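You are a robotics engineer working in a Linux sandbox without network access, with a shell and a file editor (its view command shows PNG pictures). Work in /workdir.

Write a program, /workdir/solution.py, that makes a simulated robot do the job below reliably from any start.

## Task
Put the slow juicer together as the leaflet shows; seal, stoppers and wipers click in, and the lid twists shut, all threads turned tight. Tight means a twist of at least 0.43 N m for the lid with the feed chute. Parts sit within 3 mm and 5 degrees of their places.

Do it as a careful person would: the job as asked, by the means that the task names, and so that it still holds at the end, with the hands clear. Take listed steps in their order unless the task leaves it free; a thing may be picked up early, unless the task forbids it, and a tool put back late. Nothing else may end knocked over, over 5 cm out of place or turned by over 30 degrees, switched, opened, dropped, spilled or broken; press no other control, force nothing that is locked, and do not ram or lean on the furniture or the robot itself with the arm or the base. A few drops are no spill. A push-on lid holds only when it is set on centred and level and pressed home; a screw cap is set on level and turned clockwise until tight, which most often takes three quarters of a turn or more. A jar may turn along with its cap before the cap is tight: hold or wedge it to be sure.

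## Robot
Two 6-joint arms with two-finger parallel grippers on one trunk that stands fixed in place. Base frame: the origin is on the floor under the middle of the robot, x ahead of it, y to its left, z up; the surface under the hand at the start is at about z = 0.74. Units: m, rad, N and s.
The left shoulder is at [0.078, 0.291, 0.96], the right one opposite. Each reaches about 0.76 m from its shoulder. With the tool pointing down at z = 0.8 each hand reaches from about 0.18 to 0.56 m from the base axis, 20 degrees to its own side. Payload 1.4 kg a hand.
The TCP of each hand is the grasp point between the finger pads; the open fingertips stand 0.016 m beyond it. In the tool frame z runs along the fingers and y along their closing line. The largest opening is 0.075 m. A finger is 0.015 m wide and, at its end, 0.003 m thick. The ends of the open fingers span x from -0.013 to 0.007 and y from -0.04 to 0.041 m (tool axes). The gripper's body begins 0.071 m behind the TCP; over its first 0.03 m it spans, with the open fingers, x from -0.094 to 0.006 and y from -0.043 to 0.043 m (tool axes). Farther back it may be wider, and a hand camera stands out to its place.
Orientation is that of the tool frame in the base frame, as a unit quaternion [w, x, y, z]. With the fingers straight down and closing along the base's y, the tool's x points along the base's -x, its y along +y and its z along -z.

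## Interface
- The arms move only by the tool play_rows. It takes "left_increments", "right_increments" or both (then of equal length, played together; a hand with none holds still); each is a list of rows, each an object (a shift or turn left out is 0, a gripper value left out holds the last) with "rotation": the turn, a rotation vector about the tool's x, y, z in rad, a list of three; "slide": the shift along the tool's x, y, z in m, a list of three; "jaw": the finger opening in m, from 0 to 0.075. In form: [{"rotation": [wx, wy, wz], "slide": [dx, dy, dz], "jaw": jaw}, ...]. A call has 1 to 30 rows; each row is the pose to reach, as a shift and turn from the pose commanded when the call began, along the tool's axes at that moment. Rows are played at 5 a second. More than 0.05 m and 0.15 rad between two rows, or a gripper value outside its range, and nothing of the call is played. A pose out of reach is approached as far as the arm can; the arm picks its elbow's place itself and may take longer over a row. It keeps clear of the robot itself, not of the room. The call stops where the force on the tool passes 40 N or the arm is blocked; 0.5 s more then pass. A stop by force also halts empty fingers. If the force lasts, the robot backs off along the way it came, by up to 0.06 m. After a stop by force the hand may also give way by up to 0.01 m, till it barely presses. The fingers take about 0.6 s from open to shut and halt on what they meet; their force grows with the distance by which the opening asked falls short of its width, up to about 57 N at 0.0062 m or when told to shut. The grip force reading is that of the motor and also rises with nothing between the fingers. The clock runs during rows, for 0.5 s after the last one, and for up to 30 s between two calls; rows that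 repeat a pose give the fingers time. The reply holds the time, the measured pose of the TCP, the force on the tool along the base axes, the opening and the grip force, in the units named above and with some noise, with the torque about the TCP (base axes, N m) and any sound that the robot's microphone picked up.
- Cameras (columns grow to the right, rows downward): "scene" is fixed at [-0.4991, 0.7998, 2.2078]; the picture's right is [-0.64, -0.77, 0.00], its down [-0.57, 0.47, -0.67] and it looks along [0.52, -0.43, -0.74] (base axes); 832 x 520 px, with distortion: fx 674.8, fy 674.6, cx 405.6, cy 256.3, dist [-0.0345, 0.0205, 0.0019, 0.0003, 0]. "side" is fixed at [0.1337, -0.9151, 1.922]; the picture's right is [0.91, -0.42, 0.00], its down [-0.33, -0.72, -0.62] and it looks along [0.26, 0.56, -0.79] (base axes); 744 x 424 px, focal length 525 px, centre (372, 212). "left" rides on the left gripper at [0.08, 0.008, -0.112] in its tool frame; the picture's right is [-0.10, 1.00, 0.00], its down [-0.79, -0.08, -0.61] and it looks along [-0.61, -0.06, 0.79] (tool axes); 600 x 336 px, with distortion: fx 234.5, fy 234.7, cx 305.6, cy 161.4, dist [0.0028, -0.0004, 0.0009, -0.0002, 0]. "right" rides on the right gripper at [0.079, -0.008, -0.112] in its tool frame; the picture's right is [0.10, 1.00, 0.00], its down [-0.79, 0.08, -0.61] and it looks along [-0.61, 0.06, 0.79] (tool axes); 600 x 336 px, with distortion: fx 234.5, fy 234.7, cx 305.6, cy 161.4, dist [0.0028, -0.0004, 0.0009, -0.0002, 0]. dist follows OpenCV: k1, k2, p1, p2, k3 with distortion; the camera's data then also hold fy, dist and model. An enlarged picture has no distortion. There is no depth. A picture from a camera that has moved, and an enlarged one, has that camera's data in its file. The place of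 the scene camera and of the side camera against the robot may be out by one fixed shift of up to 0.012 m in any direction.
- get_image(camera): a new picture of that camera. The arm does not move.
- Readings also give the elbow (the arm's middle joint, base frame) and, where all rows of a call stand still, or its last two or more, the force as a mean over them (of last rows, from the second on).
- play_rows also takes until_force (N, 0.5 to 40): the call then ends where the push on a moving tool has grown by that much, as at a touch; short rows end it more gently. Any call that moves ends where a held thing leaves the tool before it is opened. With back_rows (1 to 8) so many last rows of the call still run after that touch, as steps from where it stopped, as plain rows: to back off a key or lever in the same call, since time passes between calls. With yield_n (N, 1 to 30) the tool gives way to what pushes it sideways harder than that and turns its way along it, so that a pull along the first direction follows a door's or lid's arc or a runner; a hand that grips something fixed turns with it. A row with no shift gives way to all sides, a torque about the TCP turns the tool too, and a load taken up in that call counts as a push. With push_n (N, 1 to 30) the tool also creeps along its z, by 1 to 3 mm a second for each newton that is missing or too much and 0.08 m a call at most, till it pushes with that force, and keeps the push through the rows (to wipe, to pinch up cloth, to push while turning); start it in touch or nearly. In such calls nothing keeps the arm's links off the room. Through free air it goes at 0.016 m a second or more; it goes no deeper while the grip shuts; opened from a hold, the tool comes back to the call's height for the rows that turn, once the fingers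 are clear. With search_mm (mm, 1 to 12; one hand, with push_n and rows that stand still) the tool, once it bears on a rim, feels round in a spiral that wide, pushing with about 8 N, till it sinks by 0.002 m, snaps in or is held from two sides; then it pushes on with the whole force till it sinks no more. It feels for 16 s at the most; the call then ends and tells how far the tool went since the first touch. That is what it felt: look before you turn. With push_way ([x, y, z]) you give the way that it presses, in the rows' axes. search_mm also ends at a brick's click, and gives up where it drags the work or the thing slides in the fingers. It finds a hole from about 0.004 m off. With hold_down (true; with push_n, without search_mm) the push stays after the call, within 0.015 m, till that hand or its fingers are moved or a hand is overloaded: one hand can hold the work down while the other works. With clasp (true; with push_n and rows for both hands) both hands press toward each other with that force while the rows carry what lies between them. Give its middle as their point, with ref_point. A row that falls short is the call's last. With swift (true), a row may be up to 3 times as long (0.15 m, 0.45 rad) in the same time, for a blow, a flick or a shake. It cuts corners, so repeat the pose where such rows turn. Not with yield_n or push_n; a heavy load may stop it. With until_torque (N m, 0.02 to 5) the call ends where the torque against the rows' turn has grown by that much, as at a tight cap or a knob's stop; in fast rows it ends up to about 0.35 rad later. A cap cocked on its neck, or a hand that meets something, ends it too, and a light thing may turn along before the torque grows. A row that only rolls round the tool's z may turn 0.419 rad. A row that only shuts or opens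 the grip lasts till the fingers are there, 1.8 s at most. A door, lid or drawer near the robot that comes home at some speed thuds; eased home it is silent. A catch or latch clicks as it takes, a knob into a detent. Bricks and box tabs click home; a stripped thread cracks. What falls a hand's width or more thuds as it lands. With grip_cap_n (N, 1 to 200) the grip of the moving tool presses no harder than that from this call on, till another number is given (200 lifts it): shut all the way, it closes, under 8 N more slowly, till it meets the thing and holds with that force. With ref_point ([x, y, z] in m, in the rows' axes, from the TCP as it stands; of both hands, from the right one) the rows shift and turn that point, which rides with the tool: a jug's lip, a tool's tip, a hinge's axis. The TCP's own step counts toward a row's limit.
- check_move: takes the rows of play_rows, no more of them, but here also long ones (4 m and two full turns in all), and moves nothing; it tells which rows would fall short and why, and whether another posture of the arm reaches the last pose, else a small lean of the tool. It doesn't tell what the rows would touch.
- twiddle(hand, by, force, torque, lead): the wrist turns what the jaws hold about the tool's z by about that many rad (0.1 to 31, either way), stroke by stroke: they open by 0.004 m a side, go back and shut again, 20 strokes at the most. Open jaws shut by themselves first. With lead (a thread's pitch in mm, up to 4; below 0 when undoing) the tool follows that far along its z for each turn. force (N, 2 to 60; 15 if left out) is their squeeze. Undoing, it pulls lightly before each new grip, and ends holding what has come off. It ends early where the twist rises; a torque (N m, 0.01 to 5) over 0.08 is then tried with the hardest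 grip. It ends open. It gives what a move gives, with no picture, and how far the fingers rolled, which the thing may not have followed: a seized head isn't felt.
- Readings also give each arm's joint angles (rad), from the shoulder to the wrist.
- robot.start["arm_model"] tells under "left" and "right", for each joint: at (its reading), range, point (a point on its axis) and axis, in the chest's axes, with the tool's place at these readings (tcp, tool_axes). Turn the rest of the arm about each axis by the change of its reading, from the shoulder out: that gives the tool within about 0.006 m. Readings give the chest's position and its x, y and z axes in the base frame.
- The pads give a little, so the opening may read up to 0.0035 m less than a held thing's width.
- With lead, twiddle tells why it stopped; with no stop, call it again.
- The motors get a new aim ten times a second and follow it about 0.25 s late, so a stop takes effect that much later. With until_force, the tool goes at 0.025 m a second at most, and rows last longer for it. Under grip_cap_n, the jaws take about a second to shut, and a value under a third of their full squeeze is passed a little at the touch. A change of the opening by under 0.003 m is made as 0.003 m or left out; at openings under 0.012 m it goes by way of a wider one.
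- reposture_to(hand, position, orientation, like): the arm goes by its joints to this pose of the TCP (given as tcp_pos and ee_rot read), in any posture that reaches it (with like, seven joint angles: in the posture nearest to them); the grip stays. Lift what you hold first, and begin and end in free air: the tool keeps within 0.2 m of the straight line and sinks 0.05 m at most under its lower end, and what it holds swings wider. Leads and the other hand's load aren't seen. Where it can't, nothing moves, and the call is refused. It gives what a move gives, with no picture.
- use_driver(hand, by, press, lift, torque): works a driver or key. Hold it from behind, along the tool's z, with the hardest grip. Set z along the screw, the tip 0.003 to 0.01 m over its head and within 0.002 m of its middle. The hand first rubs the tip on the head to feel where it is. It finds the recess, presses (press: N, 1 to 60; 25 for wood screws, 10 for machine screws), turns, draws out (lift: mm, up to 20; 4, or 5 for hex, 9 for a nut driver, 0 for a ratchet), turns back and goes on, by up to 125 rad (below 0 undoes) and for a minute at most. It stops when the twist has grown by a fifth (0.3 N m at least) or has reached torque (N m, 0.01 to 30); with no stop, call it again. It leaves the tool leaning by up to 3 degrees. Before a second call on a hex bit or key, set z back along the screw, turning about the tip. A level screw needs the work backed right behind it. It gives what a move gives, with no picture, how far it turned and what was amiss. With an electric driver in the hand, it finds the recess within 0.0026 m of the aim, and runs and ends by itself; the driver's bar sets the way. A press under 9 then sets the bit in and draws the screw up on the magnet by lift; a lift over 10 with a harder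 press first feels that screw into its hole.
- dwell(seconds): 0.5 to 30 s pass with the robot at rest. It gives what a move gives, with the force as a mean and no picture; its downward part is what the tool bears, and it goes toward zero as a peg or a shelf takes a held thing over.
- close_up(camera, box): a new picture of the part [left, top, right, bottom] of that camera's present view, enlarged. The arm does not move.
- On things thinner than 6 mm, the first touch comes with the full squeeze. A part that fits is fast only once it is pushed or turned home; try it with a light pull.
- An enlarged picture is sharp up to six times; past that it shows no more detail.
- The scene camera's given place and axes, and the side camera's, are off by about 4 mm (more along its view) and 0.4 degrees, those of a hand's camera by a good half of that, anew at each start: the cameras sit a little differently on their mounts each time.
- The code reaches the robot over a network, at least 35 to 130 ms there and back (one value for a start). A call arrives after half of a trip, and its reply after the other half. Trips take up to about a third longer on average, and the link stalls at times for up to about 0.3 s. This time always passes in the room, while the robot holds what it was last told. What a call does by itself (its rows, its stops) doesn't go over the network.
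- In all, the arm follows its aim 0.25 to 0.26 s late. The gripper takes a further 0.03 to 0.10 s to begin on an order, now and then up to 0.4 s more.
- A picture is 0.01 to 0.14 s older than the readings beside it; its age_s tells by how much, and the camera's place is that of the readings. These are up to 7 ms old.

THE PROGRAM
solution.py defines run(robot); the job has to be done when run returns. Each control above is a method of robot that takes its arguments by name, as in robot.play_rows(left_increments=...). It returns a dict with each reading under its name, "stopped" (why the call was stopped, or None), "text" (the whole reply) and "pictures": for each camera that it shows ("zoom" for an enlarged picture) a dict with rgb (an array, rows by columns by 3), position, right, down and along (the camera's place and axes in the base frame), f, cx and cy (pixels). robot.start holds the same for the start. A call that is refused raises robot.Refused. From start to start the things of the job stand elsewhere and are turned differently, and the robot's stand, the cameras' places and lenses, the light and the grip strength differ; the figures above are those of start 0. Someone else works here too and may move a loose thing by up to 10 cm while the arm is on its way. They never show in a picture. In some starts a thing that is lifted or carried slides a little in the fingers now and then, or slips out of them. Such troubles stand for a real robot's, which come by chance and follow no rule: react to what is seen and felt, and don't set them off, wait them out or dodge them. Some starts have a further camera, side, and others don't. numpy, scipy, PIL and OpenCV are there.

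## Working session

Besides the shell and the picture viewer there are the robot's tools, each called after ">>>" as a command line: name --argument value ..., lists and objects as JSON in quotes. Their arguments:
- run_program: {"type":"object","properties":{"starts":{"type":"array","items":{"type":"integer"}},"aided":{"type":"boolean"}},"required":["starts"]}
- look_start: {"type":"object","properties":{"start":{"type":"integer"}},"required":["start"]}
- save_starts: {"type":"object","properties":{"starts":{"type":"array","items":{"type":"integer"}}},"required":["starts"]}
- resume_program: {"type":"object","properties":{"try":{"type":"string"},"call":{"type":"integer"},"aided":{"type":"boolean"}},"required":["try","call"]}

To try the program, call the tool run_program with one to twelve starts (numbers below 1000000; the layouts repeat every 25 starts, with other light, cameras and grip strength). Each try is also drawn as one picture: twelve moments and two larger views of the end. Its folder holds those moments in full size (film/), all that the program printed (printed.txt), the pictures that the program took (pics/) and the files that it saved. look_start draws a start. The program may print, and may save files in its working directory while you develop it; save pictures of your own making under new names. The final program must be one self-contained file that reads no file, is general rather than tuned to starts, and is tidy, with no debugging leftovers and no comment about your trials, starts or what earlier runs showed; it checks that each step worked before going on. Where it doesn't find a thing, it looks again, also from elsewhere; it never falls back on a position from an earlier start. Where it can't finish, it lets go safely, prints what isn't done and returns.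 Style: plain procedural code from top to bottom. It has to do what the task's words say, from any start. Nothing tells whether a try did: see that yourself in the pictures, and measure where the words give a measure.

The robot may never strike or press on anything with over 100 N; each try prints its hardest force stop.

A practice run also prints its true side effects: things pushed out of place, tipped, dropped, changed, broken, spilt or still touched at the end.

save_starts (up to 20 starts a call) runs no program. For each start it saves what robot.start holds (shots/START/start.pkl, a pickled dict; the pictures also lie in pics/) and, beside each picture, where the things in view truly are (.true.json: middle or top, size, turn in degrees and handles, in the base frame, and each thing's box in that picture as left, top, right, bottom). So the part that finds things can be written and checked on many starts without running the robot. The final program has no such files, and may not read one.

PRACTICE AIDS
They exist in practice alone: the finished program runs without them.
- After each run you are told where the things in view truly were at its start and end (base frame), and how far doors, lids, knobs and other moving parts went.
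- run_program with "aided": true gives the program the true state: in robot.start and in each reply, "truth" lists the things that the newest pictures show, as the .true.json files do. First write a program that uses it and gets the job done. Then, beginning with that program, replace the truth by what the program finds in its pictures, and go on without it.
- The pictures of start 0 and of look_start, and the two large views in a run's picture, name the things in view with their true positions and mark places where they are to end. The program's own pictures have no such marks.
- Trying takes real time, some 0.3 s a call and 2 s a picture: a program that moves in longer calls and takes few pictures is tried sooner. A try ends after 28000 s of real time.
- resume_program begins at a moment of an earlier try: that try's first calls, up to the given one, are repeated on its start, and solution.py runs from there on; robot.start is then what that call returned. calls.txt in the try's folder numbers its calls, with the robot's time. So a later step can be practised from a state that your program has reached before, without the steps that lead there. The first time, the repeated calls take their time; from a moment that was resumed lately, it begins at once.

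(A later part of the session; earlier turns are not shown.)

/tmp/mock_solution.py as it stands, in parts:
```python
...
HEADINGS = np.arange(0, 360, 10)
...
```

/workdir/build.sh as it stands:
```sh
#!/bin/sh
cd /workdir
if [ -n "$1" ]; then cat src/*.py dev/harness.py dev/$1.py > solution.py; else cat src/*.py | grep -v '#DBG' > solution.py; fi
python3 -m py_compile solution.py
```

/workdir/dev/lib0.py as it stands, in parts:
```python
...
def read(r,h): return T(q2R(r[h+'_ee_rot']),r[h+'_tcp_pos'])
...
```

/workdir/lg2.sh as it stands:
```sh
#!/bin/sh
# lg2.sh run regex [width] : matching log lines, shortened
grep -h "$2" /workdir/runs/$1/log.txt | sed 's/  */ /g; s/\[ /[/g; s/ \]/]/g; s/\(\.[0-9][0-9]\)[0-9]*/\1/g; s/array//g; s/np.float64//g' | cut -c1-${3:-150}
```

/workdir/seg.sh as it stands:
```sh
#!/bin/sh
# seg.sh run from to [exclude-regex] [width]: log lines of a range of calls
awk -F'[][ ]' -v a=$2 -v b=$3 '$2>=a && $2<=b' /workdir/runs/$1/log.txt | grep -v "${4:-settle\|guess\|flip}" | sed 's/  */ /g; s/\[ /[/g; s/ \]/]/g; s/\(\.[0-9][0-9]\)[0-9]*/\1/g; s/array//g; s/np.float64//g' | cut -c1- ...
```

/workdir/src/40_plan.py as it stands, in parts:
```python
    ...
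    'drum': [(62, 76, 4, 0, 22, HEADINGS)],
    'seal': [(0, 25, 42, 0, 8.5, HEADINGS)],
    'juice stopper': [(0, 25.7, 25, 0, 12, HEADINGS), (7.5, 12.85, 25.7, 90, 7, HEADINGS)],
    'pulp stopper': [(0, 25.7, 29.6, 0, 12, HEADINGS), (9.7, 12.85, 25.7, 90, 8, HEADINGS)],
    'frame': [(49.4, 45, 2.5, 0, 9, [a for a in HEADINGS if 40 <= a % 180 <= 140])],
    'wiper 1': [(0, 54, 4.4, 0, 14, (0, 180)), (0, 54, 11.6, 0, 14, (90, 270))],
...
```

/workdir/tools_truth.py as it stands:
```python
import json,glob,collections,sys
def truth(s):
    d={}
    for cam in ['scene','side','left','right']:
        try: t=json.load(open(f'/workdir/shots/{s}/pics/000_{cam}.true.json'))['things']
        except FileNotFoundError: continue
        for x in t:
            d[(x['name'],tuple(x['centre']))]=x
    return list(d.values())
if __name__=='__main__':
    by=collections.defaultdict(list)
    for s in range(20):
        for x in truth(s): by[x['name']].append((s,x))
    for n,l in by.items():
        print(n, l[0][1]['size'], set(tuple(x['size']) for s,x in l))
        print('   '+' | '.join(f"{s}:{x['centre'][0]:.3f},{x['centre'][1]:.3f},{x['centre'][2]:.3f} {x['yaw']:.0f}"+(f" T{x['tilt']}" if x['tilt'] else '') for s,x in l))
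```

```bash
cd /workdir && cat src/60_hold* src/90_run*; cat dev/t_lie.py
```

```text
# ---------------------------------------------------------------- taking hold

SQUEEZE = {'seal': 6, 'juice stopper': 15, 'pulp stopper': 15}
WEIGHTS = {'drum': 2.5, 'lid': 1.5, 'cup': 1.0, 'beaker': 1.0, 'auger': 1.0}
OVER_ALL = 0.885   # fingers at this height are above all loose parts
EMPTY = 0.6 * MM


def eyes(hand):
    return [hand + ' camera']


def near(name, point, radius):
    points = apply(where(name), PARTS[name]['skin'])
    return points[norm(points - point) < radius]


def off_target(hand, goal, point=None):
    """How far a point that rides with the hand is from where it would be with the hand at goal."""
    point = where(hand)[:3, 3] if point is None else point
    return apply(goal @ inverse(where(hand)), point) - point


def backed_off(tool, height):
    return shifted(tool, height * way_out(tool))


def outside(tool, centre):
    """Where a hand waits that shares a part with the other one."""
    return shifted(backed_off(tool, 0.05), 0.3 * (tool[:3, 3] - centre) * [1, 1, 0])


def reach_for(name, grips, opening):
    """Bring fingers round a part; grips give each hand's pose in the part's frame."""
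    def goals(height):
        return {hand: backed_off(where(name) @ grip, height) for hand, grip in grips.items()}

    def grip_points():
        return np.array([m[:3, 3] for m in goals(0).values()])

    def inspect():
        views = [(shoot_at(hand + ' camera', name, near(name, m[:3, 3], 0.125)), name) for hand, m in goals(0).items()]
        allow_jolt(views, name, (5, 5, 0.5), (1.5, 1.5, 8))
        if missing(measure(views)[name]) or norm(grip_points() - before).max() > 0.015:
            raise Setback(f'the {name} is not where it was')

    def miss(height):
        return max(norm(off_target(hand, m)) for hand, m in goals(height).items())

    before = grip_points()
    beside = goals(0.05) if len(grips) == 1 else {hand: outside(m, where(name)[:3, 3]) for hand, m in goals(0).items()}
    for hand, m in beside.items():
        above = shifted(m, max(OVER_ALL - m[2, 3], 0) * Z)
        travel(hand, above if slack(angles_for(hand, above)) > 0.06 else m)
    set_jaws(dict.fromkeys(grips, opening))
    check_table(grips)
    for hand, m in beside.items():
        travel(hand, m)
    loosen(name, (1, 1, 0.3), (0.3, 0.3, 4 if 'wiper' in name else 1))
    inspect()
    for _ in range(3):
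        settle(goals(0.026))
        inspect()
        print('above',miss(0.026)/MM)  #DBG
        if miss(0.026) < 2 * MM:
            break
    for _ in range(3):
        settle(goals(0), 0.007)
        print('at',miss(0)/MM)  #DBG
        if miss(0) < 1.5 * MM:
            break


def withdraw(hands, height=0.045):
    follow({hand: straight(hand, backed_off(tool_at(hand, WANT[hand]), height), 0.009) for hand in hands}, tremble=0.7)


def slide_in(hand):
    """By how much a held part may have slid in the fingers."""
    return (4, 0.5, 4), (2, 10, 2), where(hand)


def pick(hand, name, grip, width):
    """Take a part up, and see how it sits in the fingers."""
    TRIED.append((name, hand, where(name) @ grip))
    FOUND_AT.setdefault(name, where(name))
    reach_for(name, {hand: grip}, width + 2 * SPARE)
    set_jaws({hand: 0.0}, grip_cap_n=SQUEEZE.get(name, 200))
    print('width', width / MM, OPENING[hand] / MM, LINE['reply'][hand + '_gripper_force'])  #DBG
    if not max(width - 6 * MM, EMPTY) < OPENING[hand] < width + 3 * MM:
        raise Setback(f'the fingers did not get hold of the {name}')
    attach(name, hand)
    loosen(name, (0.8, 2, 0.8), 2.5, where(hand))
    LOAD[hand] = WEIGHTS.get(name, 0.3)
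    loosen(hand, 0.3 * LOAD[hand], 0.1 * LOAD[hand])
    glide({hand: shifted(tool_at(hand, WANT[hand]), 0.045 * Z)}, 0.008, tremble=0.5)
    if missing(look([name], eyes(hand), jolt=slide_in(hand))) or OPENING[hand] < EMPTY:
        raise Setback(f'the {name} did not come up with the hand')


def let_go(hand, spare=3 * MM):
    """Open the fingers a little, and leave the part."""
    name = held_by(hand)
    attach(name, None)
    LOAD[hand] = 0.0
    follow({hand: [WANT[hand]] * 4}, jaws={hand: OPENING[hand] + 2 * spare})
    withdraw([hand])


def set_down(hand, name, m):
    """Put a part down at a free place, and see how it has come to rest."""
    travel(hand, shifted(m, 0.04 * Z) @ inverse(PLACE[name]))
    loosen(name, 0.5, 1)
    if missing(look([name], eyes(hand), jolt=slide_in(hand))):
        raise Setback(f'the {name} has slipped in the fingers')
    settle({hand: shifted(m, 4 * MM * Z) @ inverse(PLACE[name])})
    glide({hand: shifted(m, -1.5 * MM * Z) @ inverse(PLACE[name])}, 0.0015, tremble=0.5)
    let_go(hand, SPARE)
    assume(name, m, (3, 3, 1), (5, 5, 10))
    if missing(look([name], eyes(hand))):
        raise Setback(f'the {name} did not stay as it was put down')
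    go_home(hand)


def put_aside(hand, shunned=None):
    """Put the held part down at the free place that suits its grip best, away from points that are to be shunned.

    Tells whether there was such a place.
    """
    name, things = held_by(hand), obstacles()
    places = np.reshape(free_places(name, 100) + [FOUND_AT[name]] * (name == 'brush'), (-1, 4, 4))
    tools = places @ inverse(PLACE[name])
    costs = effort(hand, along(tools, Z, [0, 0.05])) + 3 * np.maximum(0.15 - SIDE[hand] * tools[:, 1, 3], 0)
    if shunned is not None:
        costs += 30 * np.maximum(0.15 - norm(places[:, None, :3, 3] - shunned).min(1), 0)
    for k in np.argsort(costs):
        if costs[k] < np.inf and crowding(hand, tools[k], OPENING[hand] + 2 * SPARE, things) < 0.3:
            set_down(hand, name, places[k])
            return True
    return False


def movable(spared):
    """The loose parts that stand safely wherever they are put, but for those to be spared."""
    return [name for name in SEATS if name in PLACE and name not in (*PARENT, *SLENDER, *spared)]


def make_room(names, points, room):
    """Of those parts that are within some room of the points, move the nearest away. Tells whether there was one."""
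    gaps = {name: distance(PARTS[name], apply(inverse(where(name)), points)).min() for name in names}
    for name in sorted((name for name in names if gaps[name] < room), key=gaps.get):
        grips, m, things = GRIPS[name], where(name), obstacles([name])
        costs = grip_costs(name, m, 0.045)
        for side, kind, k in zip(*np.unravel_index(np.argsort(costs, None)[:100], costs.shape)):
            hand, grip, width = HANDS[side], grips['tool'][kind, k], grips['width'][kind]
            if costs[side, kind, k] + crowding(hand, m @ grip, width + 2 * SPARE, things) < 2:
                print('MAKE ROOM', name, gaps[name] / MM, hand)  #DBG
                pick(hand, name, grip, width)
                if not put_aside(hand, points):
                    set_down(hand, name, m)
                return True
    return False


def hemmed_in(name):
    """Whether it is only other loose parts that keep the hands from a part."""
    others = {each: PLACE.pop(each) for each in movable([name])}
    move = next_move(name)
    PLACE.update(others)
    return move is not None


def review_grip(hand):
    """Find out whether a part is still in the fingers, and how it hangs there."""
    name = held_by(hand)
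    if OPENING[hand] < EMPTY:
        LOAD[hand] = 0.0
        return attach(name, None)
    tool, m = where(hand), where(name)
    reach = norm(middle(name) - tool[:3, 3]) + PARTS[name]['radius']
    shots = list(filter(None, (shoot(camera, tool[None, :3, 3], reach) for camera in eyes(hand) + fixed_cameras())))
    offers = []
    for angle in (0, *range(-90, 91, 15)) * (not squashed(name)):
        prior = turned(m, angle * DEG * tool[:3, 1], tool[:3, 3]), (5, 1, 5), (3, 8, 3), tool
        assume(name, *prior)
        merit, result = appraise(name, shots)
        offers.append((merit - 0.0005 * abs(angle), result, prior))
    if offers:
        print('review', np.array([o[0] for o in offers]))  #DBG
        _, result, prior = max(offers, key=first)
        assume(name, *prior)
        take_over(result)

# ---------------------------------------------------------------- the job

STEPS = [('base',), ('brush',), ('cup',), ('beaker',), ('sieve',), ('drum',), ('seal',), ('juice stopper', 'pulp stopper'),
         ('frame',), ('wiper 1',), ('wiper 2',), ('strainer',), ('auger',), ('lid',), ('funnel',), ('pusher',)]
ATTEMPTS = 7


def get_clear():
    """Draw the hands up and away from whatever they are at; a held part comes along."""
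    for hand in HANDS:
        WANT[hand], name = ANGLES[hand], held_by(hand)
        if name:
            review_grip(hand)
        if not held_by(hand):
            LOAD[hand] = 0.0
            follow({hand: [WANT[hand]] * 3}, jaws={hand: OPENING[hand] + 6 * MM})
    for hand in HANDS:
        name, things = held_by(hand), obstacles()
        for _ in range(5):
            tool = tool_at(hand, WANT[hand])
            above = shifted(tool, 0.025 * Z) if name else backed_off(tool, 0.025)
            if clearance([tool], OPENING[hand], things, name) > 0.012 or slack(angles_for(hand, above)) < 0.03:
                break
            follow({hand: straight(hand, above, 0.009)}, tremble=0.7)


def do_step(names):
    if names == ('base',):
        return place_base()
    for name in names:
        set_in(name)
    if names[0] in TOUCHES:
        click_in(names)
    if names == ('lid',):
        twist_lid()


def put_all_aside():
    for hand in filter(held_by, HANDS):
        put_aside(hand)


def carry_out(names):
    """Do a step; after a setback, look the table over and try again. Tells whether it is done."""
    for notes in (HEARD, TRIED, DOUBTED):
        notes.clear()
    for attempt in range(ATTEMPTS):
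        try:
            if attempt:
                get_clear()
            if attempt or not MERIT:
                survey()
            if attempt % 2 == 0:
                put_all_aside()
            do_step(names)
            return True
        except Setback as setback:
            print(f'Setback: {setback}.')
    return False


def give_up(steps):
    """Let go safely, and tell what is not done."""
    for action in (get_clear, put_all_aside, lambda: go_home(*HANDS)):
        try:
            action()
        except Setback as setback:
            print(f'Setback: {setback}.')
    print('Not done:', ', '.join(name for names in steps for name in names))


def run(robot):
    begin(robot)
    for hand in HANDS:
        see_fingers(hand)
    for number, names in enumerate(STEPS):
        if not carry_out(names):
            return give_up(STEPS[number:])
    print('The juicer is put together.')
"""planner-only test: each part dropped in each of its rest poses near the base; is there a way to its seat?"""
import builtins,sys
exec(open('/workdir/dev/off.py').read())
say=builtins.print
def print(*a): pass
cks={}
for f in glob.glob('/workdir/ck/*_04[0].pkl')+glob.glob('/workdir/ck/*_036.pkl'):
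    cks[(f.split('/')[-1].split('_')[0],pickle.load(open(f,'rb'))['tag'])]=f
tags=[s[0] for s in STEPS]
names=sys.argv[2:] and [a.replace('_',' ') for a in sys.argv[2:]] or [n for n in SEATS if n!='wiper 2']
count=int(sys.argv[1])
for name in names:
    k=[i for i,s in enumerate(STEPS) if name in s][0]
    for rank,rots in enumerate(rests(name)):
        res=[]; rng=np.random.default_rng(5); t=time.time()
        for i in range(count):
            st=['81','82','83','39','57','68','78'][i%7]; load(cks[(st,tags[k-1])]); TRIED.clear()
            m0=where(name); pts=PARTS[name]['skin']
            for _ in range(200):
                p=middle(name)*0+m0[:3,3]+(where('base')[:3,3]-m0[:3,3])*rng.random()+rng.normal(size=3)*0.05
                m=resting(name,turn(rng.uniform(0,6.3)*Z)@rots[0],p)
                if 0.24<p[0]<0.65 and all(gaps_to(a,b,apply(m,pts),0*pts[:,0]).min()>0.003 for a,b in obstacles([name,*MATS])): break
            put(name,m); cost,move=cheapest_move(name,LOOKS); how='d'
            if cost>3.5: mv=next_move(name); how='x' if not mv else 'd' if mv['seat'] else 'v'
            res.append(how)
        say(f'{name:14} tilt {np.degrees(np.arccos(rots[0][2,2].clip(-1,1))):4.0f}',''.join(res),round((time.time()-t)/count,1),flush=True)
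```

```bash
cd /workdir && cp -r src /tmp/src_046 && python3 - <<'E'
from dev.ed import *
sub('40',"""    'seal': [(0, 25, 42, 0, 8.5, HEADINGS)],
    'juice stopper': [(0, 25.7, 25, 0, 12, HEADINGS), (7.5, 12.85, 25.7, 90, 7, HEADINGS)],
    'pulp stopper': [(0, 25.7, 29.6, 0, 12, HEADINGS), (9.7, 12.85, 25.7, 90, 8, HEADINGS)],
""","""    'seal': [(0, 25, 42, 0, 8.5, HEADINGS), (0, 0, 32.8, 180, 12, HEADINGS)],
    'juice stopper': [(0, 25.7, 25, 0, 12, HEADINGS), (7.5, 12.85, 25.7, 90, 7, HEADINGS), (0, 0, 15, 180, 10, HEADINGS)],
    'pulp stopper': [(0, 25.7, 29.6, 0, 12, HEADINGS), (9.7, 12.85, 25.7, 90, 8, HEADINGS), (0, 0, 19.4, 180, 10, HEADINGS)],
""")
E
./build.sh m7; timeout 550 python3 dev/t_lie.py 7 seal juice_stopper pulp_stopper
```

```text
seal           tilt    0 ddddddd 0.9
seal           tilt   72 xvvvvvv 8.1
seal           tilt  180 xxxxxxx 12.8
juice stopper  tilt    0 ddddddd 0.9
juice stopper  tilt   66 xdxdddd 5.0
juice stopper  tilt   90 vdxdvdd 6.2
juice stopper  tilt  180 vvxxvvx 10.6
pulp stopper   tilt    0 ddddddd 3.1
pulp stopper   tilt   65 ddddddd 0.5
pulp stopper   tilt   90 vvdvvdd 5.5
pulp stopper   tilt  180 vvvvvxv 12.8
```

```bash
cd /workdir && ./seg.sh 046_start116 1040 1090 | cut -c1-200 | tail -40; echo ......; ./seg.sh 046_start116 1590 1640 | cut -c1-200 | tail -40
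```

```text
[1042 1039] jolt pulp stopper 0.68 0.69 
[1042 1039] ov86 le pulp stopper:0.68[-0.6 0.2 -0.]
[1044 1042] ov87 le 
[1044 1042] above 1.83
[1045 1046] at 1.21
[1046 1047] width 29.6 28.29 10.8
[1048 1050] jolt pulp stopper 0.9 0.92 
[1048 1050] ov88 le pulp stopper:0.90[0.8 0.4 -0.3]
[1070 1069] table base:0.78
[1074 1069] jolt pulp stopper 0.75 0.75 
[1074 1069] ov89 le,ri,sc,si pulp stopper:0.87[1.2 -1.2 -2.8] drum:0.63[0.1 -0.1 0.]
[1077 1076] jolt pulp stopper 0.8 0.8 
[1077 1076] ov90 le,ri pulp stopper:0.90[-0.6 -0.5 -0.5] drum:0.71[0. -0. 0.]
[1077 1076] gate h 13.7 off [-1.29 -1.27] rot [-0.24 -0.43 -0.55] sd 0.18
[1080 1080] jolt pulp stopper 0.81 0.81 
[1080 1080] ov91 le,ri pulp stopper:0.90[1.1 0.7 0.1] drum:0.59[-0. -0. 0.]
[1080 1080] gate h 18.2 off [-1.48 1.82] rot [0.3 -0.79 0.01] sd 0.16
[1081 1083] peck 2 [0. 0.] h 2.2 off [0.18 -2.18] rot [-0.82 -0.1 -0.07]
[1082 1085] Setback: the left hand cannot reach that far.
......
[1590 1577] jolt strainer 0.7 0.7 
[1590 1577] ov141 le,ri,sc,si strainer:0.84[-0.6 -0.2 -0.3] drum:0.75[0.5 0.3 -0.1]
[1593 1585] jolt strainer 0.65 0.65 
[1593 1585] ov142 le,ri strainer:0.72[0.6 -0.6 -0.2] drum:0.77[0. 0. 0.]
[1593 1585] gate h 8.0 off [-1.57 -0.9] rot [-0.02 -0.12 0.23] sd 0.10
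[1596 1589] jolt strainer 0.67 0.67 
[1596 1589] ov143 le,ri strainer:0.74[0.1 0.5 -0.] drum:0.77[0. -0. -0.]
[1596 1589] gate h 9.3 off [-2.31 -1.51] rot [-0.32 0.17 0.09] sd 0.10
[1597 1592] peck 2 [0. 0.] h 4.2 off [-1.09 -0.94] rot [-0.28 0.22 -0.15]
[1601 1596] jolt strainer 0.68 0.68 
[1601 1596] ov144 le,ri strainer:0.72[-0.7 1.5 -0.1] drum:0.78[0. -0. 0.]
[1601 1596] SET strainer [-1.41 -0.77 -0.07] 0.1 0.72 True
[1606 1606] CHECKPOINT strainer call 1606
[1606 1606] direct auger 1.50
[1606 1606] PART auger right seat True tilts [29. 29.] [0.4 -0.05 0.91] [-0. 0. 1.]
[1624 1610] table base:0.74
[1627 1614] jolt auger 0.56 0.58 
[1627 1614] ov145 ri auger:0.56[-0.4 0.1 0.1]
[1629 1617] jolt auger 0.53 0.58 
[1629 1617] ov146 ri auger:0.53[-0. -0.1 0.]
[1629 1617] above 1.10
[1630 1621] at 1.67
[1631 1624] at 1.08
[1632 1625] width 15.6 15.1 54.2
[1633 1626] !! play_rows stopped in row 7 (right hand): the held thing left the tool; the commanded pose is now the measured one [
[1633 1626] Setback: a hand was stopped.
```

```bash
cd /workdir && python3 - <<'E'
from dev.ed import *
sub('40',"""    'seal': [(0, 25, 42, 0, 8.5, HEADINGS), (0, 0, 32.8, 180, 12, HEADINGS)],""","""    'seal': [(0, 25, 42, 0, 8.5, HEADINGS)],""")
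E
cat src/45_move* ; ./seg.sh 046_start116 1020 1040 | cut -c1-200 | tail; ./seg.sh 046_start116 1082 1260 'guess\|jolt\|ov[0-9]' | cut -c1-200 | head -40
```

```text
# ---------------------------------------------------------------- moving the arms

LINE = {}      # the robot, and its last reply
HEARD = []     # the sounds of each call
AIM = {}       # hand -> the joint angles last commanded
WANT = {}      # hand -> the readings that this aim is meant to bring about
TRIM = {}      # hand -> what the joints have been found to need beyond that
LOAD = {}      # hand -> the weight that it bears
ADRIFT = set()  # hands whose aim the robot has changed by itself
STIFFNESS = np.array([80, 80, 80, 10, 10, 10])
SHAKE = np.array([0.5, 0.7, -0.7, 0.7, 0.7, 0.7]) * DEG
CALMING = [(-1) ** k * size for k, size in enumerate(np.linspace(1.5, 0.5, 8))] + [0]


class Setback(Exception):
    """A step did not go as planned."""


def call(control, **arguments):
    try:
        reply = LINE['reply'] = getattr(LINE['robot'], control)(**arguments)
    except LINE['robot'].Refused as refusal:
        raise Setback(f'the robot refused a move: {refusal}') from refusal
    HEARD.append(reply.get('heard') or '')
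    for hand in HANDS:
        track(hand, joints(hand, read_pose(reply, hand)))
        OPENING[hand] = reply[hand + '_opening']
    return reply


def aim_for(hand, q, down=0.0, twist=0.0):
    """The command under which the soft joints stand at q, bear the hand's load, press down and twist clockwise."""
    return q + TRIM[hand] + np.array([0, 0, LOAD[hand] - down, 0, 0, -twist]) @ jacobian(hand, q) / STIFFNESS


def rows_for(hand, aims, **more):
    back = inverse(links(hand, AIM[hand])[-1])
    rows, last = [], np.zeros(3)
    for step in (back @ links(hand, q)[-1] for q in aims):
        short = turn_of(step)
        last = min(short, short - 2 * np.pi * unit(short), key=lambda vector: norm(vector - last))
        rows.append({'slide': step[:3, 3].tolist(), 'rotation': last.tolist(), **more})
    return rows


def allowed(ways):
    """Whether the robot would take its hands along these readings without meeting itself."""
    rows = {hand + '_increments': rows_for(hand, way) for hand, way in ways.items()}
    return 'would meet' not in LINE['robot'].check_move(**rows)['text']


def play(aims, jaws=None, **options):
    """Send joint aims, a list for each hand. Tells whether they were played to their end."""
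    count = max(map(len, aims.values()))
    for done in range(0, count, 24):
        rows = {}
        for hand, way in aims.items():
            way = [way[min(k, len(way) - 1)] for k in range(done, min(done + 24, count))]
            jaw = {'jaw': float(np.clip(jaws[hand], 0, WIDEST))} if jaws else {}
            rows[hand + '_increments'] = rows_for(hand, way, **jaw)
            AIM[hand] = way[-1]
            loosen(hand, 0.3, 0.08)
        reply = call('play_rows', **rows, **options)
        if reply['stopped'] or any('out of reach' in key for key in reply):
            for hand in aims:
                AIM[hand] = WANT[hand] = ANGLES[hand]
                TRIM[hand] = np.zeros(6)
                ADRIFT.add(hand)
            return False
    return True


def renew_aim(hand):
    """Give the arm a known aim where it stands; for free air only."""
    m = links(hand, ANGLES[hand])[-1]
    q = joints(hand, m)
    call('reposture_to', hand=hand, position=m[:3, 3].tolist(),
         orientation=np.roll(Rotation.from_matrix(m[:3, :3]).as_quat(), 1).tolist(),
         like=LINE['reply'][hand + '_joint angles'])
    AIM[hand] = WANT[hand] = q
    ADRIFT.discard(hand)


def in_steps(hand, corners, stride=0.03):
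    """Joint angles from the first corner through the others, so close that the tool's steps stay within stride."""
    way = []
    for a, b in zip(corners, corners[1:]):
        rates = [jacobian(hand, q) @ (b - a) for q in (a, (a + b) / 2, b)]
        count = int(max(max(norm(rate[:3]), 0.3 * norm(rate[3:])) for rate in rates) / stride) + 1
        way += list(np.linspace(a, b, count + 1)[1:])
    return way


def follow(ways, calm=False, tremble=0.0, down=(0,), twist=0.0, jaws=None, **options):
    """Lead the hands along lists of readings, pressing down with a force for each; the last force stays.

    Shaking frees the joints from their friction.
    """
    aims = {}
    for hand, way in ways.items():
        rows = [aim_for(hand, q, down[min(k, len(down) - 1)], twist) for k, q in enumerate(way)]
        shaken = [row + tremble * (-1) ** (len(way) - k) * SHAKE for k, row in enumerate(rows)]
        aims[hand] = in_steps(hand, [AIM[hand], shaken[0]], 0.04) + shaken[1:]
        aims[hand] += [rows[-1] + size * SHAKE for size in (CALMING if calm else [0])]
        WANT[hand] = way[-1]
    return play(aims, jaws, **options)


def straight(hand, goal, stride=0.02):
    """Readings along a straight line to a pose."""
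    start = tool_at(hand, WANT[hand])
    count = int(max(norm(goal[:3, 3] - start[:3, 3]), 0.25 * norm(turn_of(goal @ inverse(start)))) / stride) + 1
    way = angles_for(hand, np.array([between(start, goal, (k + 1) / count) for k in range(count)]))
    if slack(way).min() < 0.02:
        raise Setback(f'the {hand} hand cannot reach that far')
    return list(way)


def glide(goals, stride=0.02, **options):
    if not follow({hand: straight(hand, goal, stride) for hand, goal in goals.items()}, **options):
        raise Setback('a hand was stopped')


def settle(goals, stride=0.012):
    """Glide through free air, come to rest, and learn from what the joints still miss."""
    glide(goals, stride, tremble=0.7, calm=True)
    for hand in goals:
        miss = WANT[hand] - ANGLES[hand]
        print('    settle',hand,miss/DEG,(jacobian(hand,ANGLES[hand])[:3]@miss/MM).round(1))  #DBG
        TRIM[hand] = np.clip(TRIM[hand] + miss - np.clip(0.7 * miss, -0.3 * DEG, 0.3 * DEG), -3 * DEG, 3 * DEG)


def set_jaws(jaws, **options):
    return play({hand: [AIM[hand]] for hand in jaws}, jaws, **options)


def raised(hand, q, height):
    """Readings that hold the hand higher up: straight above if the arm can do that, else by a swing."""
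    above = angles_for(hand, shifted(tool_at(hand, q), height * Z))
    return above if slack(above) > 0.06 else q + np.array([0, -2, 0, 1, 0, 0]) * height


def route(hand, end):
    """Readings from the present ones to end that keep the arm and its load clear of everything."""
    start, load, things = WANT[hand], held_by(hand), obstacles()
    if slack(end) < 0.02:
        return None
    detours = [[]] + [[raised(hand, start, a), raised(hand, end, b)]
                      for a, b in sorted(itertools.product((0, 0.06, 0.12, 0.2, 0.3), repeat=2), key=sum)[1:]]
    for size in np.linspace(0.1, 0.5, 60):
        a, b = (raised(hand, q, 0.2 * DICE.random()) for q in (start, end))
        detours.append([a, (a + b) / 2 + [0, -0.3, 0, 0.15, 0, 0] + size * DICE.normal(size=6), b])
    best = -np.inf, None
    for corners in detours:
        if corners and slack(np.array(corners)).min() < min(0.06, slack(start), slack(end)):
            continue
        way = np.array([start] + in_steps(hand, [start, *corners, end]))
        tools = tool_at(hand, way)
        length = np.r_[0, np.cumsum(norm(np.diff(tools[:, :3, 3], axis=0)))]
        gaps = np.array([clearance(tools, OPENING[hand], things, load), arm_room(hand, way, things),
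                         gap_to_other(hand, way, [WANT[other(hand)]]) - 0.03])
        ends = np.minimum(gaps[:, :1] + 0.1 * length, gaps[:, -1:] + 0.1 * (length[-1] - length))
        spare = min((gaps - np.minimum(ends - MM, 0.9 * FAR)).min(), 0)
        if (spare > best[0] and (gaps > np.minimum(ends - 4 * MM, 6 * MM)).all()
                and allowed({hand: way[::-1][::len(way) // 25 + 1][::-1]})):
            narrow = np.minimum(gaps[0, 1:], gaps[0, :-1]) < 0.015
            best = spare, [q for a, b, slow in zip(way, way[1:], narrow) for q in np.linspace(a, b, 2 + 2 * slow)[1:]]
        if best[0] == 0:
            break
    return best[1]


def travel(hand, goal, needed=True):
    """Take a hand to a pose round all that is in the way. Tells whether there was a way."""
    if hand in ADRIFT:
        renew_aim(hand)
    way = route(hand, angles_for(hand, goal))
    if needed and not way and travel(other(hand), resting_pose(other(hand), 0.3), False):
        way = route(hand, angles_for(hand, goal))
    if way:
        TRIM[hand] = np.zeros(6)
        if not follow({hand: way}):
            raise Setback(f'the {hand} hand was stopped on its way')
    elif needed:
        raise Setback(f'there is no free way for the {hand} hand')
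    return bool(way)


def hovering(hand, x, y, z, outward, tilt):
    """A pose with the fingers down and tilted ahead; y and the turn outward count toward the hand's own side."""
    rotation = turn(SIDE[hand] * outward * DEG * Z) @ turn(-tilt * DEG * Y) @ np.diag([-1.0, 1, -1])
    return pose(rotation, [x, SIDE[hand] * y, z])


def resting_pose(hand, aside=0.0):
    """A pose over the hand's own mat, or swung aside from there by some length."""
    return turned(hovering(hand, 0.34, 0.33, 1.0, 0, 15), aside / 0.28 * SIDE[hand] * Z, shoulder(hand))


def go_home(*hands):
    for hand in hands:
        if norm(where(hand)[:3, 3] - resting_pose(hand)[:3, 3]) > 0.03:
            travel(hand, resting_pose(hand))
[1021 1019] direct pulp stopper 4.65
[1021 1019] via pulp stopper 4.65 True
[1021 1019] PART pulp stopper left seat True tilts [14. 54.] [0.39 -0.15 0.92] [0. -0. 1.]
[1039 1033] table base:0.74
[1082 1085] Setback: the left hand cannot reach that far.
[1184 1173] survey base:0.83 []
[1184 1173] flip left mat 0.96 []
[1184 1173] located left mat 0.97 0.61 [531.37 347.09 750.41] tilt 0 yaw 2
[1184 1173] flip right mat 0.86 []
[1184 1173] located right mat 0.87 0.65 [529.24 -394.98 750.14] tilt 0 yaw 0
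[1185 1173] SET juice stopper [-0.32 0.05 1.] 2.4 0.65 True
[1185 1173] direct pulp stopper 1.66
[1185 1173] PART pulp stopper right seat True tilts [24. 24.] [0.39 -0.15 0.92] [0. -0. 1.]
[1203 1182] table base:0.73 wiper :0.83
[1207 1190] settle right [-0.3 0.04 -0.1 0.44 -0.34 -0.42] [-0.6 -1.6 -0.1]
[1208 1190] above 3.34
[1209 1193] settle right [0.06 -0.12 -0.25 0.15 0.06 0.1] [0.2 0.4 1.9]
[1210 1193] above 1.89
[1211 1197] settle right [-0.13 0.08 -0.07 -0.19 -0.24 0.05] [1. 0.4 0.1]
[1211 1197] at 1.06
[1212 1198] width 29.6 28.6 13.9
[1233 1208] table base:0.77
[1238 1215] settle right [-0.14 -0.02 0.05 -0.08 -0.05 -0.04] [0.4 -0.6 -0.1]
[1240 1215] gate h 15.4 off [-0.86 0.98] rot [-0.41 -0.06 0.84] sd 0.17
[1241 1218] settle right [-0.16 -0.07 -0.27 0.5 -0.19 -0.17] [-0.5 -0.9 1.3]
[1243 1218] gate h 13.8 off [-1.46 0.94] rot [-0.19 0.08 0.34] sd 0.16
[1244 1222] peck 2 [0. 0.] h 9.1 off [0.47 -2.15] rot [-0.49 -0.22 -0.03]
[1245 1224] peck 1.5 [0. 0.] h 4.4 off [0.63 -1.77] rot [-0.36 -0.2 -0.04]
[1249 1227] SET pulp stopper [0. -0.54 1.88] 1.3 0.79 True
[1253 1234] CLICK {'left': ('juice stopper', ([0.21, -0.14, -0.97])), 'right': ('pulp stopper', ([0.23, 0.12, -0.97]))}
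[1259 1245] settle left [-0.09 -0.11 -0.16 -0.02 -0.12 -0.04] [0.4 -0.7 1.5]
[1259 1245] settle right [0. -0.07 -0.27 0.39 0.23 0.17] [-0.2 -0.7 1.5]
```

```bash
cd /workdir && cat src/70_seat* src/75_press*
```

```text
# ---------------------------------------------------------------- setting a part in its place

RISE = {'seal': 1.5, 'juice stopper': 1.5, 'pulp stopper': 1.5, 'wiper 1': 1.5, 'wiper 2': 1.5, 'lid': 4}


def on_seat(name):
    return inverse(seat_of(name)) @ where(name)


def height_of(name):
    """How far the highest point of a part's foot is above its seat."""
    points = PARTS[name]['skin']
    return apply(on_seat(name), points[points[:, 2] < 0.5 * MM])[:, 2].max()


def over_seat(name, yaw, height, aside=0.0):
    """The pose of the hand that holds a part at some height above its seat."""
    return shifted(seat_of(name) @ standing(height * Z, yaw), aside) @ inverse(PLACE[name])


def watch(hand, name, tools, anew=False):
    """Bring a hand's camera to where it sees a part's foot enter its seat.

    It looks from another side than the working hand at these poses, or, if anew, than it did itself.
    """
    worker, foot = other(hand), PARTS[name]['skin'][PARTS[name]['skin'][:, 2] < 0.03]
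    top, gate, _ = way_in(name)
    points = apply(seat_of(name), np.vstack([thin_out(foot, 0.012) + height * Z for height in (gate, top)]))
    eye = where(hand + ' camera') if anew else tools[0] @ PLACE[worker + ' camera']
    if not aim_camera(hand, points, unit(eye[:3, 3] - points.mean(0)), [angles_for(worker, tool) for tool in tools]):
        go_home(hand)


def look_in(name, cameras, jolt=None):
    """Measure a part together with what it goes on."""
    parent = SEATS[name][0]
    mouth = apply(seat_of(name), way_in(name)[1] * Z)
    points = np.vstack([apply(where(name), PARTS[name]['skin']), near(parent, mouth, 0.04), mouth])
    return look([name, parent], cameras, points, jolt)


def best_yaw(hand, name):
    """The turn in its seat to which the hand can best bring the held part; rather that of the leaflet."""
    top, _, low = way_in(name)
    yaws = np.arange(0, 360, FITS.get(name, 10))
    tools = np.array([over_seat(name, yaw * DEG, low) for yaw in yaws])
    ways = np.concatenate([along(tools, way_out(tools), [0, 0.05]), along(tools, Z, [top + 0.012 - low])], -3)
    costs = effort(hand, ways, 0.03) + 1.5 * (yaws % LOOKS.get(name, 10) > 0)
    for k in np.flatnonzero(costs < np.inf):
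        costs[k] += crowding(hand, tools[k], OPENING[hand] + 4 * MM, obstacles(), -1.5 * MM)
    if costs.min() == np.inf:
        raise Setback(f'the {name} cannot be brought to its place in this grip')
    return yaws[np.argmin(costs)] * DEG


def lower(hand, name, yaw, aside, heights, forces):
    """Lead the held part through some heights over its seat, shaking so that an edge can slip in. Gives its height."""
    way = angles_for(hand, np.array([over_seat(name, yaw, height, aside) for height in heights]))
    if not follow({hand: list(way)}, tremble=0.7, down=forces):
        raise Setback(f'the {name} met something')
    print('  peck', forces[-1], (aside / MM)[:2], 'h', round(height_of(name) / MM, 1), 'off', on_seat(name)[:2, 3] / MM, 'rot', turn_of(on_seat(name) @ standing(None, -yaw)) / DEG)  #DBG
    return height_of(name)


def sink(hand, name, yaw, aside):
    """Follow a part that has entered its way in, never pushing far ahead of it. Gives the height that it reaches."""
    _, gate, low = way_in(name)
    height, stalls = height_of(name), 0
    while height >= low + 1.5 * MM and stalls < 2:
        before, end = height, max(height - np.clip(gate - height, 3 * MM, 14 * MM), low)
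        heights = [*np.linspace(before, end, int((before - end) / (4 * MM)) + 2), end, end]
        height = lower(hand, name, yaw, aside, heights, [1.5 + 2 * stalls])
        stalls = stalls + 1 if height > before - MM else 0
    return height


def insert(hand, name):
    """Bring the held part into its seat, so far that it can be let go."""
    def measure_grip(cameras):
        if missing(look_in(name, cameras, slide_in(hand))) or OPENING[hand] < EMPTY:
            raise Setback(f'the {name} has slipped in the fingers')

    def observe(anew):
        watch(other(hand), name, [over_seat(name, yaw, height) for height in (gate, low, top + 0.03)], anew)

    top, gate, low = way_in(name)
    yaw, cameras = best_yaw(hand, name), eyes(hand) + eyes(other(hand))
    travel(hand, over_seat(name, yaw, top + 0.012))
    observe(False)
    check_table([other(hand)], ['base'])
    loosen(name, 0.5, 1)
    measure_grip(cameras + fixed_cameras())
    drift, ledge = np.zeros(3), gate
    for k in range(32):
        if k % 4 == 0:
            if k:
                loosen(SEATS[name][0], (0.4, 0.4, 0), (0, 0, 2 if 'wiper' in name else 0.2))
            if k in (8, 20):
                observe(True)
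                loosen(name, 0.5, 1)
            for _ in range(2):
                settle({hand: over_seat(name, yaw, ledge + 3 * MM)})
                loosen(name, 0.15, 0.3)
                measure_grip(cameras + fixed_cameras() * (k > 0))
                print('  gate h', round(height_of(name) / MM, 1), 'off', on_seat(name)[:2, 3] / MM, 'rot', turn_of(on_seat(name) @ standing(None, -yaw)) / DEG, 'sd', unsure(name, SEATS[name][0]) / MM)  #DBG
                if norm(on_seat(name)[:2, 3]) < 1.2 * MM:
                    break
        spot = (0.35 * np.sqrt(max(k - 1, 0)) + 0.0015 * k ** 2) * MM * flat(2.4 * k)
        aside = spot - drift
        heights = ledge + np.array([3, 3, 3, 1, -1, -1, -1, -1, -1, -1]) * MM
        height = lower(hand, name, yaw, aside, heights, [0] * 5 + [0.7, 1.4, 2])
        drift = drift + 0.5 * ((where(name) - seat_of(name))[:3, 3] - spot) * [1, 1, 0]
        if height < ledge - 1.5 * MM:
            height = sink(hand, name, yaw, aside)
        if height < low + 1.5 * MM:
            return
        if height < ledge - 5 * MM:
            ledge = height
    raise Setback(f'the {name} does not go in')


def line_up_frame(hand, name):
    """Turn the frame back in line with the spouts, by the wiper that the hand holds in it."""
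    for _ in range(3):
        loosen('frame', 0, (0, 0, 1.5))
        look_in(name, eyes(hand) + eyes(other(hand)))
        back, axis = -wrap(heading(on_seat('frame')[:3, 0]), np.pi) * Z, where('frame')[:3, 3]
        print('  frame askew', round(-back[2] / DEG, 1), 'wiper off', on_seat(name)[:3, 3] / MM)  #DBG
        if norm(back) < 1.5 * DEG:
            return
        put('frame', turned(where('frame'), back, axis))
        glide({hand: turned(tool_at(hand, WANT[hand]), back, axis)}, 0.002, tremble=0.7)


def seated(name, rise):
    """Whether a part is taken to be in its seat, or by no more than rise above it."""
    m, slim = on_seat(name), 1.4 if 'wiper' in name else 1
    return norm(m[:2, 3]) < 3.5 * MM * slim and -8 * MM < m[2, 3] < 3 * MM + rise and m[2, 2] > np.cos(4.5 * DEG * slim)


def take_as_seated(name, height=0.0, give=0.4):
    """Take a part to stand upright in its seat, or some height above it, give or take some mm."""
    yaw = heading(on_seat(name)[:3, 0])
    yaw -= wrap(yaw, np.pi) * ('wiper' in name)
    assume(name, seat_of(name) @ standing(height * Z, yaw), (0.5, 0.5, give), (0.5, 0.5, 1.5))


def check_seat(name, rise):
    """See that a part sits in its place, in doubt also from elsewhere. If it doesn't, it counts as loose again."""
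    points, m = apply(seat_of(name), thin_out(PARTS[name]['skin'], 0.015)), PLACE[name]
    for hand in (None, *HANDS):
        if hand:
            aim_camera(hand, points, unit(where(hand + ' camera')[:3, 3] - points.mean(0)), skip=[name])
        PLACE[name] = m
        take_as_seated(name, np.clip(on_seat(name)[2, 3], 0, rise), 2)
        loosen(name, (0.7, 0.7, 0), 1.2 * ('wiper' not in name))
        support = look_in(name, eyes('left') + eyes('right') + fixed_cameras() * bool(hand), (4, 6))
        print('SET', name, on_seat(name)[:3, 3] / MM, round(angle_between(Z, on_seat(name)[:3, 2]) / DEG, 1), support, seated(name, rise))  #DBG
        if not missing(support) and seated(name, rise):
            return take_as_seated(name, np.clip(on_seat(name)[2, 3], 0, 2 * rise), 0.4 + 0.3 * (rise > 0))
    attach(name, None)
    raise Setback(f'the {name} does not sit in its place')


def fetch(name):
    """Get a part into a hand that can bring it to its seat, if need be by way of other places."""
    for _ in range(4):
        move = next_move(name)
        if not move:
            if hemmed_in(name) and make_room(movable([name]), middle(name)[None], 0.15):
                continue
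            lose(name)
            raise Setback(f'the hands cannot get at the {name}')
        print('PART', name, move['hand'], 'seat', move['seat'], 'tilts', np.array([angle_between(-Z, (m @ move['grip'])[:3, 2]) // DEG for m in (where(name), move['goal'])]), move['goal'][:3, 3], move['goal'][:3, 2])  #DBG
        pick(move['hand'], name, move['grip'], move['width'])
        if move['seat']:
            return
        set_down(move['hand'], name, move['goal'])
    raise Setback(f'no grip brings the {name} to its place')


def set_in(name):
    """Set a part in its place; what has to be pressed or twisted home stays a little above it."""
    rise = RISE.get(name, 0) * MM
    if name not in PARENT:
        fetch(name)
    hand = PARENT[name]
    if hand in HANDS:
        insert(hand, name)
        if SEATS[name][0] == 'frame':
            line_up_frame(hand, name)
        let_go(hand)
        attach(name, SEATS[name][0])
    check_seat(name, rise)
    go_home(*sorted(HANDS, key=lambda each: each != hand))

# ---------------------------------------------------------------- clicking parts home

HARDEST = 32


def touches_on(name, hand):
    """The best ways for a hand to press on a part: their costs, poses in the part's frame, and hardest aims."""
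    touches = TOUCHES[name]
    tools = shifted(where(name), -on_seat(name)[2, 3] * Z) @ touches['tool']
    q = angles_for(hand, tools)
    aims = aim_for(hand, q, HARDEST)
    costs = effort(hand, along(tools, Z, [-0.005, 0.04])) + 4 * (touches['tilt'][:, None] - 5 * DEG) ** 2 + 0.1 * q[..., 5] ** 2
    costs[~touches['valid'] | (slack(aims) < 0.03) | (trunk_room(hand, aims) < 0)] = np.inf
    best = np.unravel_index(np.argsort(costs, None)[:60], costs.shape)
    room = clearance(tools[best], touches['width'][0], obstacles([name]))
    return costs[best] + np.maximum(1.5 - room / MM, 0) ** 2, touches['tool'][best], aims[best]


def plan_press(names):
    """For each hand that is to press: its part, and its pose in that part's frame."""
    names = sorted(names, key=lambda name: -middle(name)[1])
    costs, tools, aims = zip(touches_on(names[0], 'left'), touches_on(names[-1], 'right'))
    if len(names) == 2:
        total = costs[0][:, None] + costs[1] + 200 * np.maximum(0.02 - apart(aims[0][:, None], aims[1]), 0)
        chosen = enumerate(np.unravel_index(np.argmin(total), total.shape))
    else:
        total = np.array(costs)
        chosen = [np.unravel_index(np.argmin(total), total.shape)]
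    if total.min() > 12:
        raise Setback(f'no hand can press on the {names[0]}')
    return {HANDS[side]: (names[-side], tools[side][k]) for side, k in chosen}


def snaps():
    return ' '.join(HEARD).count('snap')


def press(jobs, tremble):
    """Press on parts, harder and harder, till they click; jobs give each hand's part and its pose in that part's frame."""
    def goals(height):
        return {hand: shifted(where(name) @ touch, height * Z) for hand, (name, touch) in jobs.items()}

    def push(hands, low, high):
        forces = np.r_[np.linspace(low, high, int(abs(high - low) / 2.5) + 2), high, high]
        if not follow({hand: [spots[hand]] * len(forces) for hand in hands}, down=forces, tremble=tremble):
            raise Setback('the press was stopped')
        print('  push', high, {h: (off_target(h, goals(0)[h]) / MM, LINE['reply'][h + '_ft_force']) for h in hands})  #DBG

    set_jaws({hand: TOUCHES[name]['width'][0] for hand, (name, _) in jobs.items()}, grip_cap_n=200)
    for hand, goal in goals(0.03).items():
        travel(hand, goal)
    for _ in range(4):
        settle(goals(5 * MM))
        for hand, (name, _) in jobs.items():
            look_in(name, eyes(hand) + eyes(other(hand)) * (len(jobs) == 1))
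        if max(norm(off_target(hand, m)[:2]) for hand, m in goals(0).items()) < 1.8 * MM:
            break
    glide(goals(0), 0.002, tremble=0.7)
    spots, force = {hand: WANT[hand] for hand in jobs}, 4
    push(jobs, 0, force)
    while snaps() < len(jobs) and force < HARDEST:
        for hand in jobs:
            push([hand], force, force + 4)
        force += 4
    push(jobs, force, 3)
    withdraw(list(jobs), 0.03)


def click_in(names):
    """Press one part home, or two that balance each other."""
    for tremble in (0, 0.5):
        jobs = plan_press(names)
        print('CLICK', {h: (n, (where(n) @ t)[:3, 2]) for h, (n, t) in jobs.items()})  #DBG
        if len(jobs) == 1:
            (hand, (name, touch)), = jobs.items()
            watch(other(hand), name, [shifted(where(name) @ touch, height * Z) for height in (0, 0.04, -0.06)])
        press(jobs, tremble)
        for name in names:
            check_seat(name, MM)
        go_home(*sorted(HANDS, key=lambda hand: hand not in jobs))
        if snaps() >= len(names):
            break
    if snaps() < len(names) and max(on_seat(name)[2, 3] for name in names) > 0.8 * MM:
        raise Setback(f'the {names[0]} does not click in')
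    for name in names:
        take_as_seated(name)
```

```bash
cd /workdir && ./build.sh m7 && python3 -c "import ast;ast.parse(open('solution.py').read())" && ls ck | grep ^138
```

```text
138_120.1_046.pkl
138_186.5_046.pkl
138_263.4_046.pkl
138_318.4_046.pkl
138_377.4_046.pkl
138_435.5_046.pkl
138_484.8_046.pkl
138_590.0_046.pkl
```

>>> resume_program --try "046_start138" --call 610

```text
start 138: the program ran to its end; ended at 1464 s after 972 calls; force stops 0; side effects: none; picture: runs/047_start138/film.png
truly, at the start (base frame, m): juicer motor base middle [0.434, -0.029, 0.827], turned 6.0 degrees; juice beaker middle [0.354, -0.236, 0.795], turned 90.0 degrees; foam sieve middle [0.315, -0.394, 0.762], turned -92.0 degrees; pulp cup middle [0.421, -0.383, 0.8], turned -92.0 degrees; cleaning brush middle [0.253, -0.304, 0.765], turned -2.0 degrees; juicing drum middle [0.559, 0.32, 0.786], turned -93.0 degrees; wiper frame middle [0.403, 0.414, 0.77], turned -93.0 degrees; steel strainer middle [0.391, 0.206, 0.777], turned 179.0 degrees; auger middle [0.436, -0.489, 0.773], turned -92.0 degrees; feed funnel middle [0.582, -0.467, 0.766], turned -60.0 degrees; food pusher middle [0.3, -0.514, 0.797], turned 75.0 degrees; shaft seal middle [0.238, 0.481, 0.757], turned -160.0 degrees; juice stopper middle [0.287, 0.39, 0.761], turned -93.0 degrees; pulp stopper middle [0.295, 0.322, 0.761], turned -114.0 degrees; silicone wiper middle [0.272, 0.276, 0.775], turned -93.0 degrees; silicone wiper middle [0.269, 0.221, 0.775], turned -93.0 degrees
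truly, at the end (base frame, m): juicer motor base middle [0.318, 0.008, 0.83], turned -68.0 degrees; juice beaker middle [0.267, 0.125, 0.802], turned 166.0 degrees; foam sieve middle [0.267, 0.122, 0.844], turned 55.0 degrees; pulp cup middle [0.361, -0.111, 0.803], turned -37.0 degrees; cleaning brush middle [0.294, -0.089, 0.814], turned 83.0 degrees; juicing drum middle [0.32, 0.008, 0.921], turned -70.0 degrees; wiper frame middle [0.313, 0.007, 0.92], turned 109.0 degrees; steel strainer middle [0.313, 0.007, 0.927], turned 130.0 degrees; auger middle [0.315, 0.005, 0.933], turned -27.0 degrees; feed funnel middle [0.314, 0.004, 1.03], turned 6.0 degrees; food pusher middle [0.314, 0.004, 1.014], turned -176.0 degrees; shaft seal middle [0.314, 0.007, 0.896], turned 8.0 degrees; juice stopper middle [0.28, 0.096, 0.932], turned 21.0 degrees; pulp stopper middle [0.347, -0.084, 0.928], turned -97.0 degrees; silicone wiper middle [0.331, -0.043, 0.929], turned -73.0 degrees; silicone wiper middle [0.295, 0.057, 0.931], turned -71.0 degrees
[631] setback: the juice stopper is not where it was
DONE 1464.4
```

```bash
cd /workdir && ./lg2.sh 047_start138 'PART\|Setback\|located\|SET\|direct\|via\|tight\|twist' 200 | head -70
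```

```text
[610 590] direct juice stopper 1.51
[610 590] PART juice stopper left seat True tilts [14. 14.] [0.28 0.1 0.92] [-0. -0.02 1.]
[631 600] Setback: the juice stopper is not where it was.
[719 664] located juice stopper 0.89 0.51 [337.1 352.06 760.62] tilt 179 yaw 180
[719 664] located left mat 0.94 0.5 [444.7 327.74 749.94] tilt 0 yaw -3
[719 664] located right mat 0.82 0.54 [422.37 -378.57 749.73] tilt 0 yaw -2
[730 684] located juice stopper 0.9 0.5 [337.11 352.15 760.6] tilt 180 yaw 179
[730 684] direct juice stopper inf
[730 684] via juice stopper 5.18 False
[730 684] PART juice stopper left seat False tilts [39. 50.] [0.41 0.31 0.76] [0.85 -0.53 -0.]
[769 735] direct juice stopper 2.82
[769 735] PART juice stopper left seat True tilts [22. 68.] [0.28 0.1 0.92] [-0. -0.02 1.]
[831 780] SET juice stopper [-0.5 -0. 1.57] 0.4 0.65 True
[835 788] direct pulp stopper 1.82
[835 788] PART pulp stopper left seat True tilts [31. 29.] [0.35 -0.08 0.92] [0. -0.02 1.]
[897 835] SET pulp stopper [0.63 0.13 1.98] 1.3 0.69 True
[924 875] SET juice stopper [0.33 0.11 0.55] 2.0 0.69 True
[926 875] SET pulp stopper [-0.03 0.23 0.38] 0.2 0.76 True
[931 883] direct frame 1.96
[931 883] PART frame left seat True tilts [19. 19.] [0.32 0.01 0.91] [0. -0.02 1.]
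[998 953] SET frame [-0.93 0.07 -0.12] 0.1 0.59 True
[1003 966] direct wiper 1 1.94
[1003 966] PART wiper 1 left seat True tilts [24. 24.] [0.33 -0.04 0.92] [0. -0.02 1.]
[1069 1012] SET wiper 1 [0.06 -0.05 0.95] 0.2 0.81 True
[1088 1040] SET wiper 1 [0.22 -0.05 -0.14] 0.2 0.85 True
[1093 1048] direct wiper 2 2.17
[1093 1048] PART wiper 2 left seat True tilts [30. 28.] [0.3 0.06 0.92] [0. -0.02 1.]
[1162 1098] SET wiper 2 [0.06 -0.06 0.92] 0.2 0.79 True
[1181 1127] SET wiper 2 [0.02 0.04 -0.27] 0.1 0.75 True
[1186 1136] direct strainer 1.57
[1186 1136] PART strainer left seat True tilts [20. 19.] [0.32 0.01 0.9] [0. -0.02 1.]
[1249 1180] SET strainer [-0.95 -0.12 -0.01] 0.1 0.75 True
[1254 1190] direct auger 1.40
[1254 1190] PART auger right seat True tilts [20. 20.] [0.32 0.01 0.91] [-0. -0.02 1.]
[1315 1236] SET auger [0.9 0.41 0.02] 0.5 0.52 True
[1320 1246] direct lid 1.49
[1320 1246] PART lid right seat True tilts [29. 30.] [0.32 0.01 0.95] [-0. -0.02 1.]
[1385 1292] SET lid [0.2 -0.23 4.65] 0.2 0.56 True
[1447 1354] direct funnel 1.57
[1447 1354] PART funnel right seat True tilts [41. 42.] [0.32 0. 1.01] [-0. -0.02 1.]
[1510 1402] SET funnel [0.52 -0.26 0.36] 0.0 0.72 True
[1515 1410] direct pusher 1.89
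[1515 1410] PART pusher right seat True tilts [45. 45.] [0.32 0.01 0.96] [-0. -0.02 1.]
[1577 1456] SET pusher [-0.07 -0.05 0.09] 0.2 0.65 True
```

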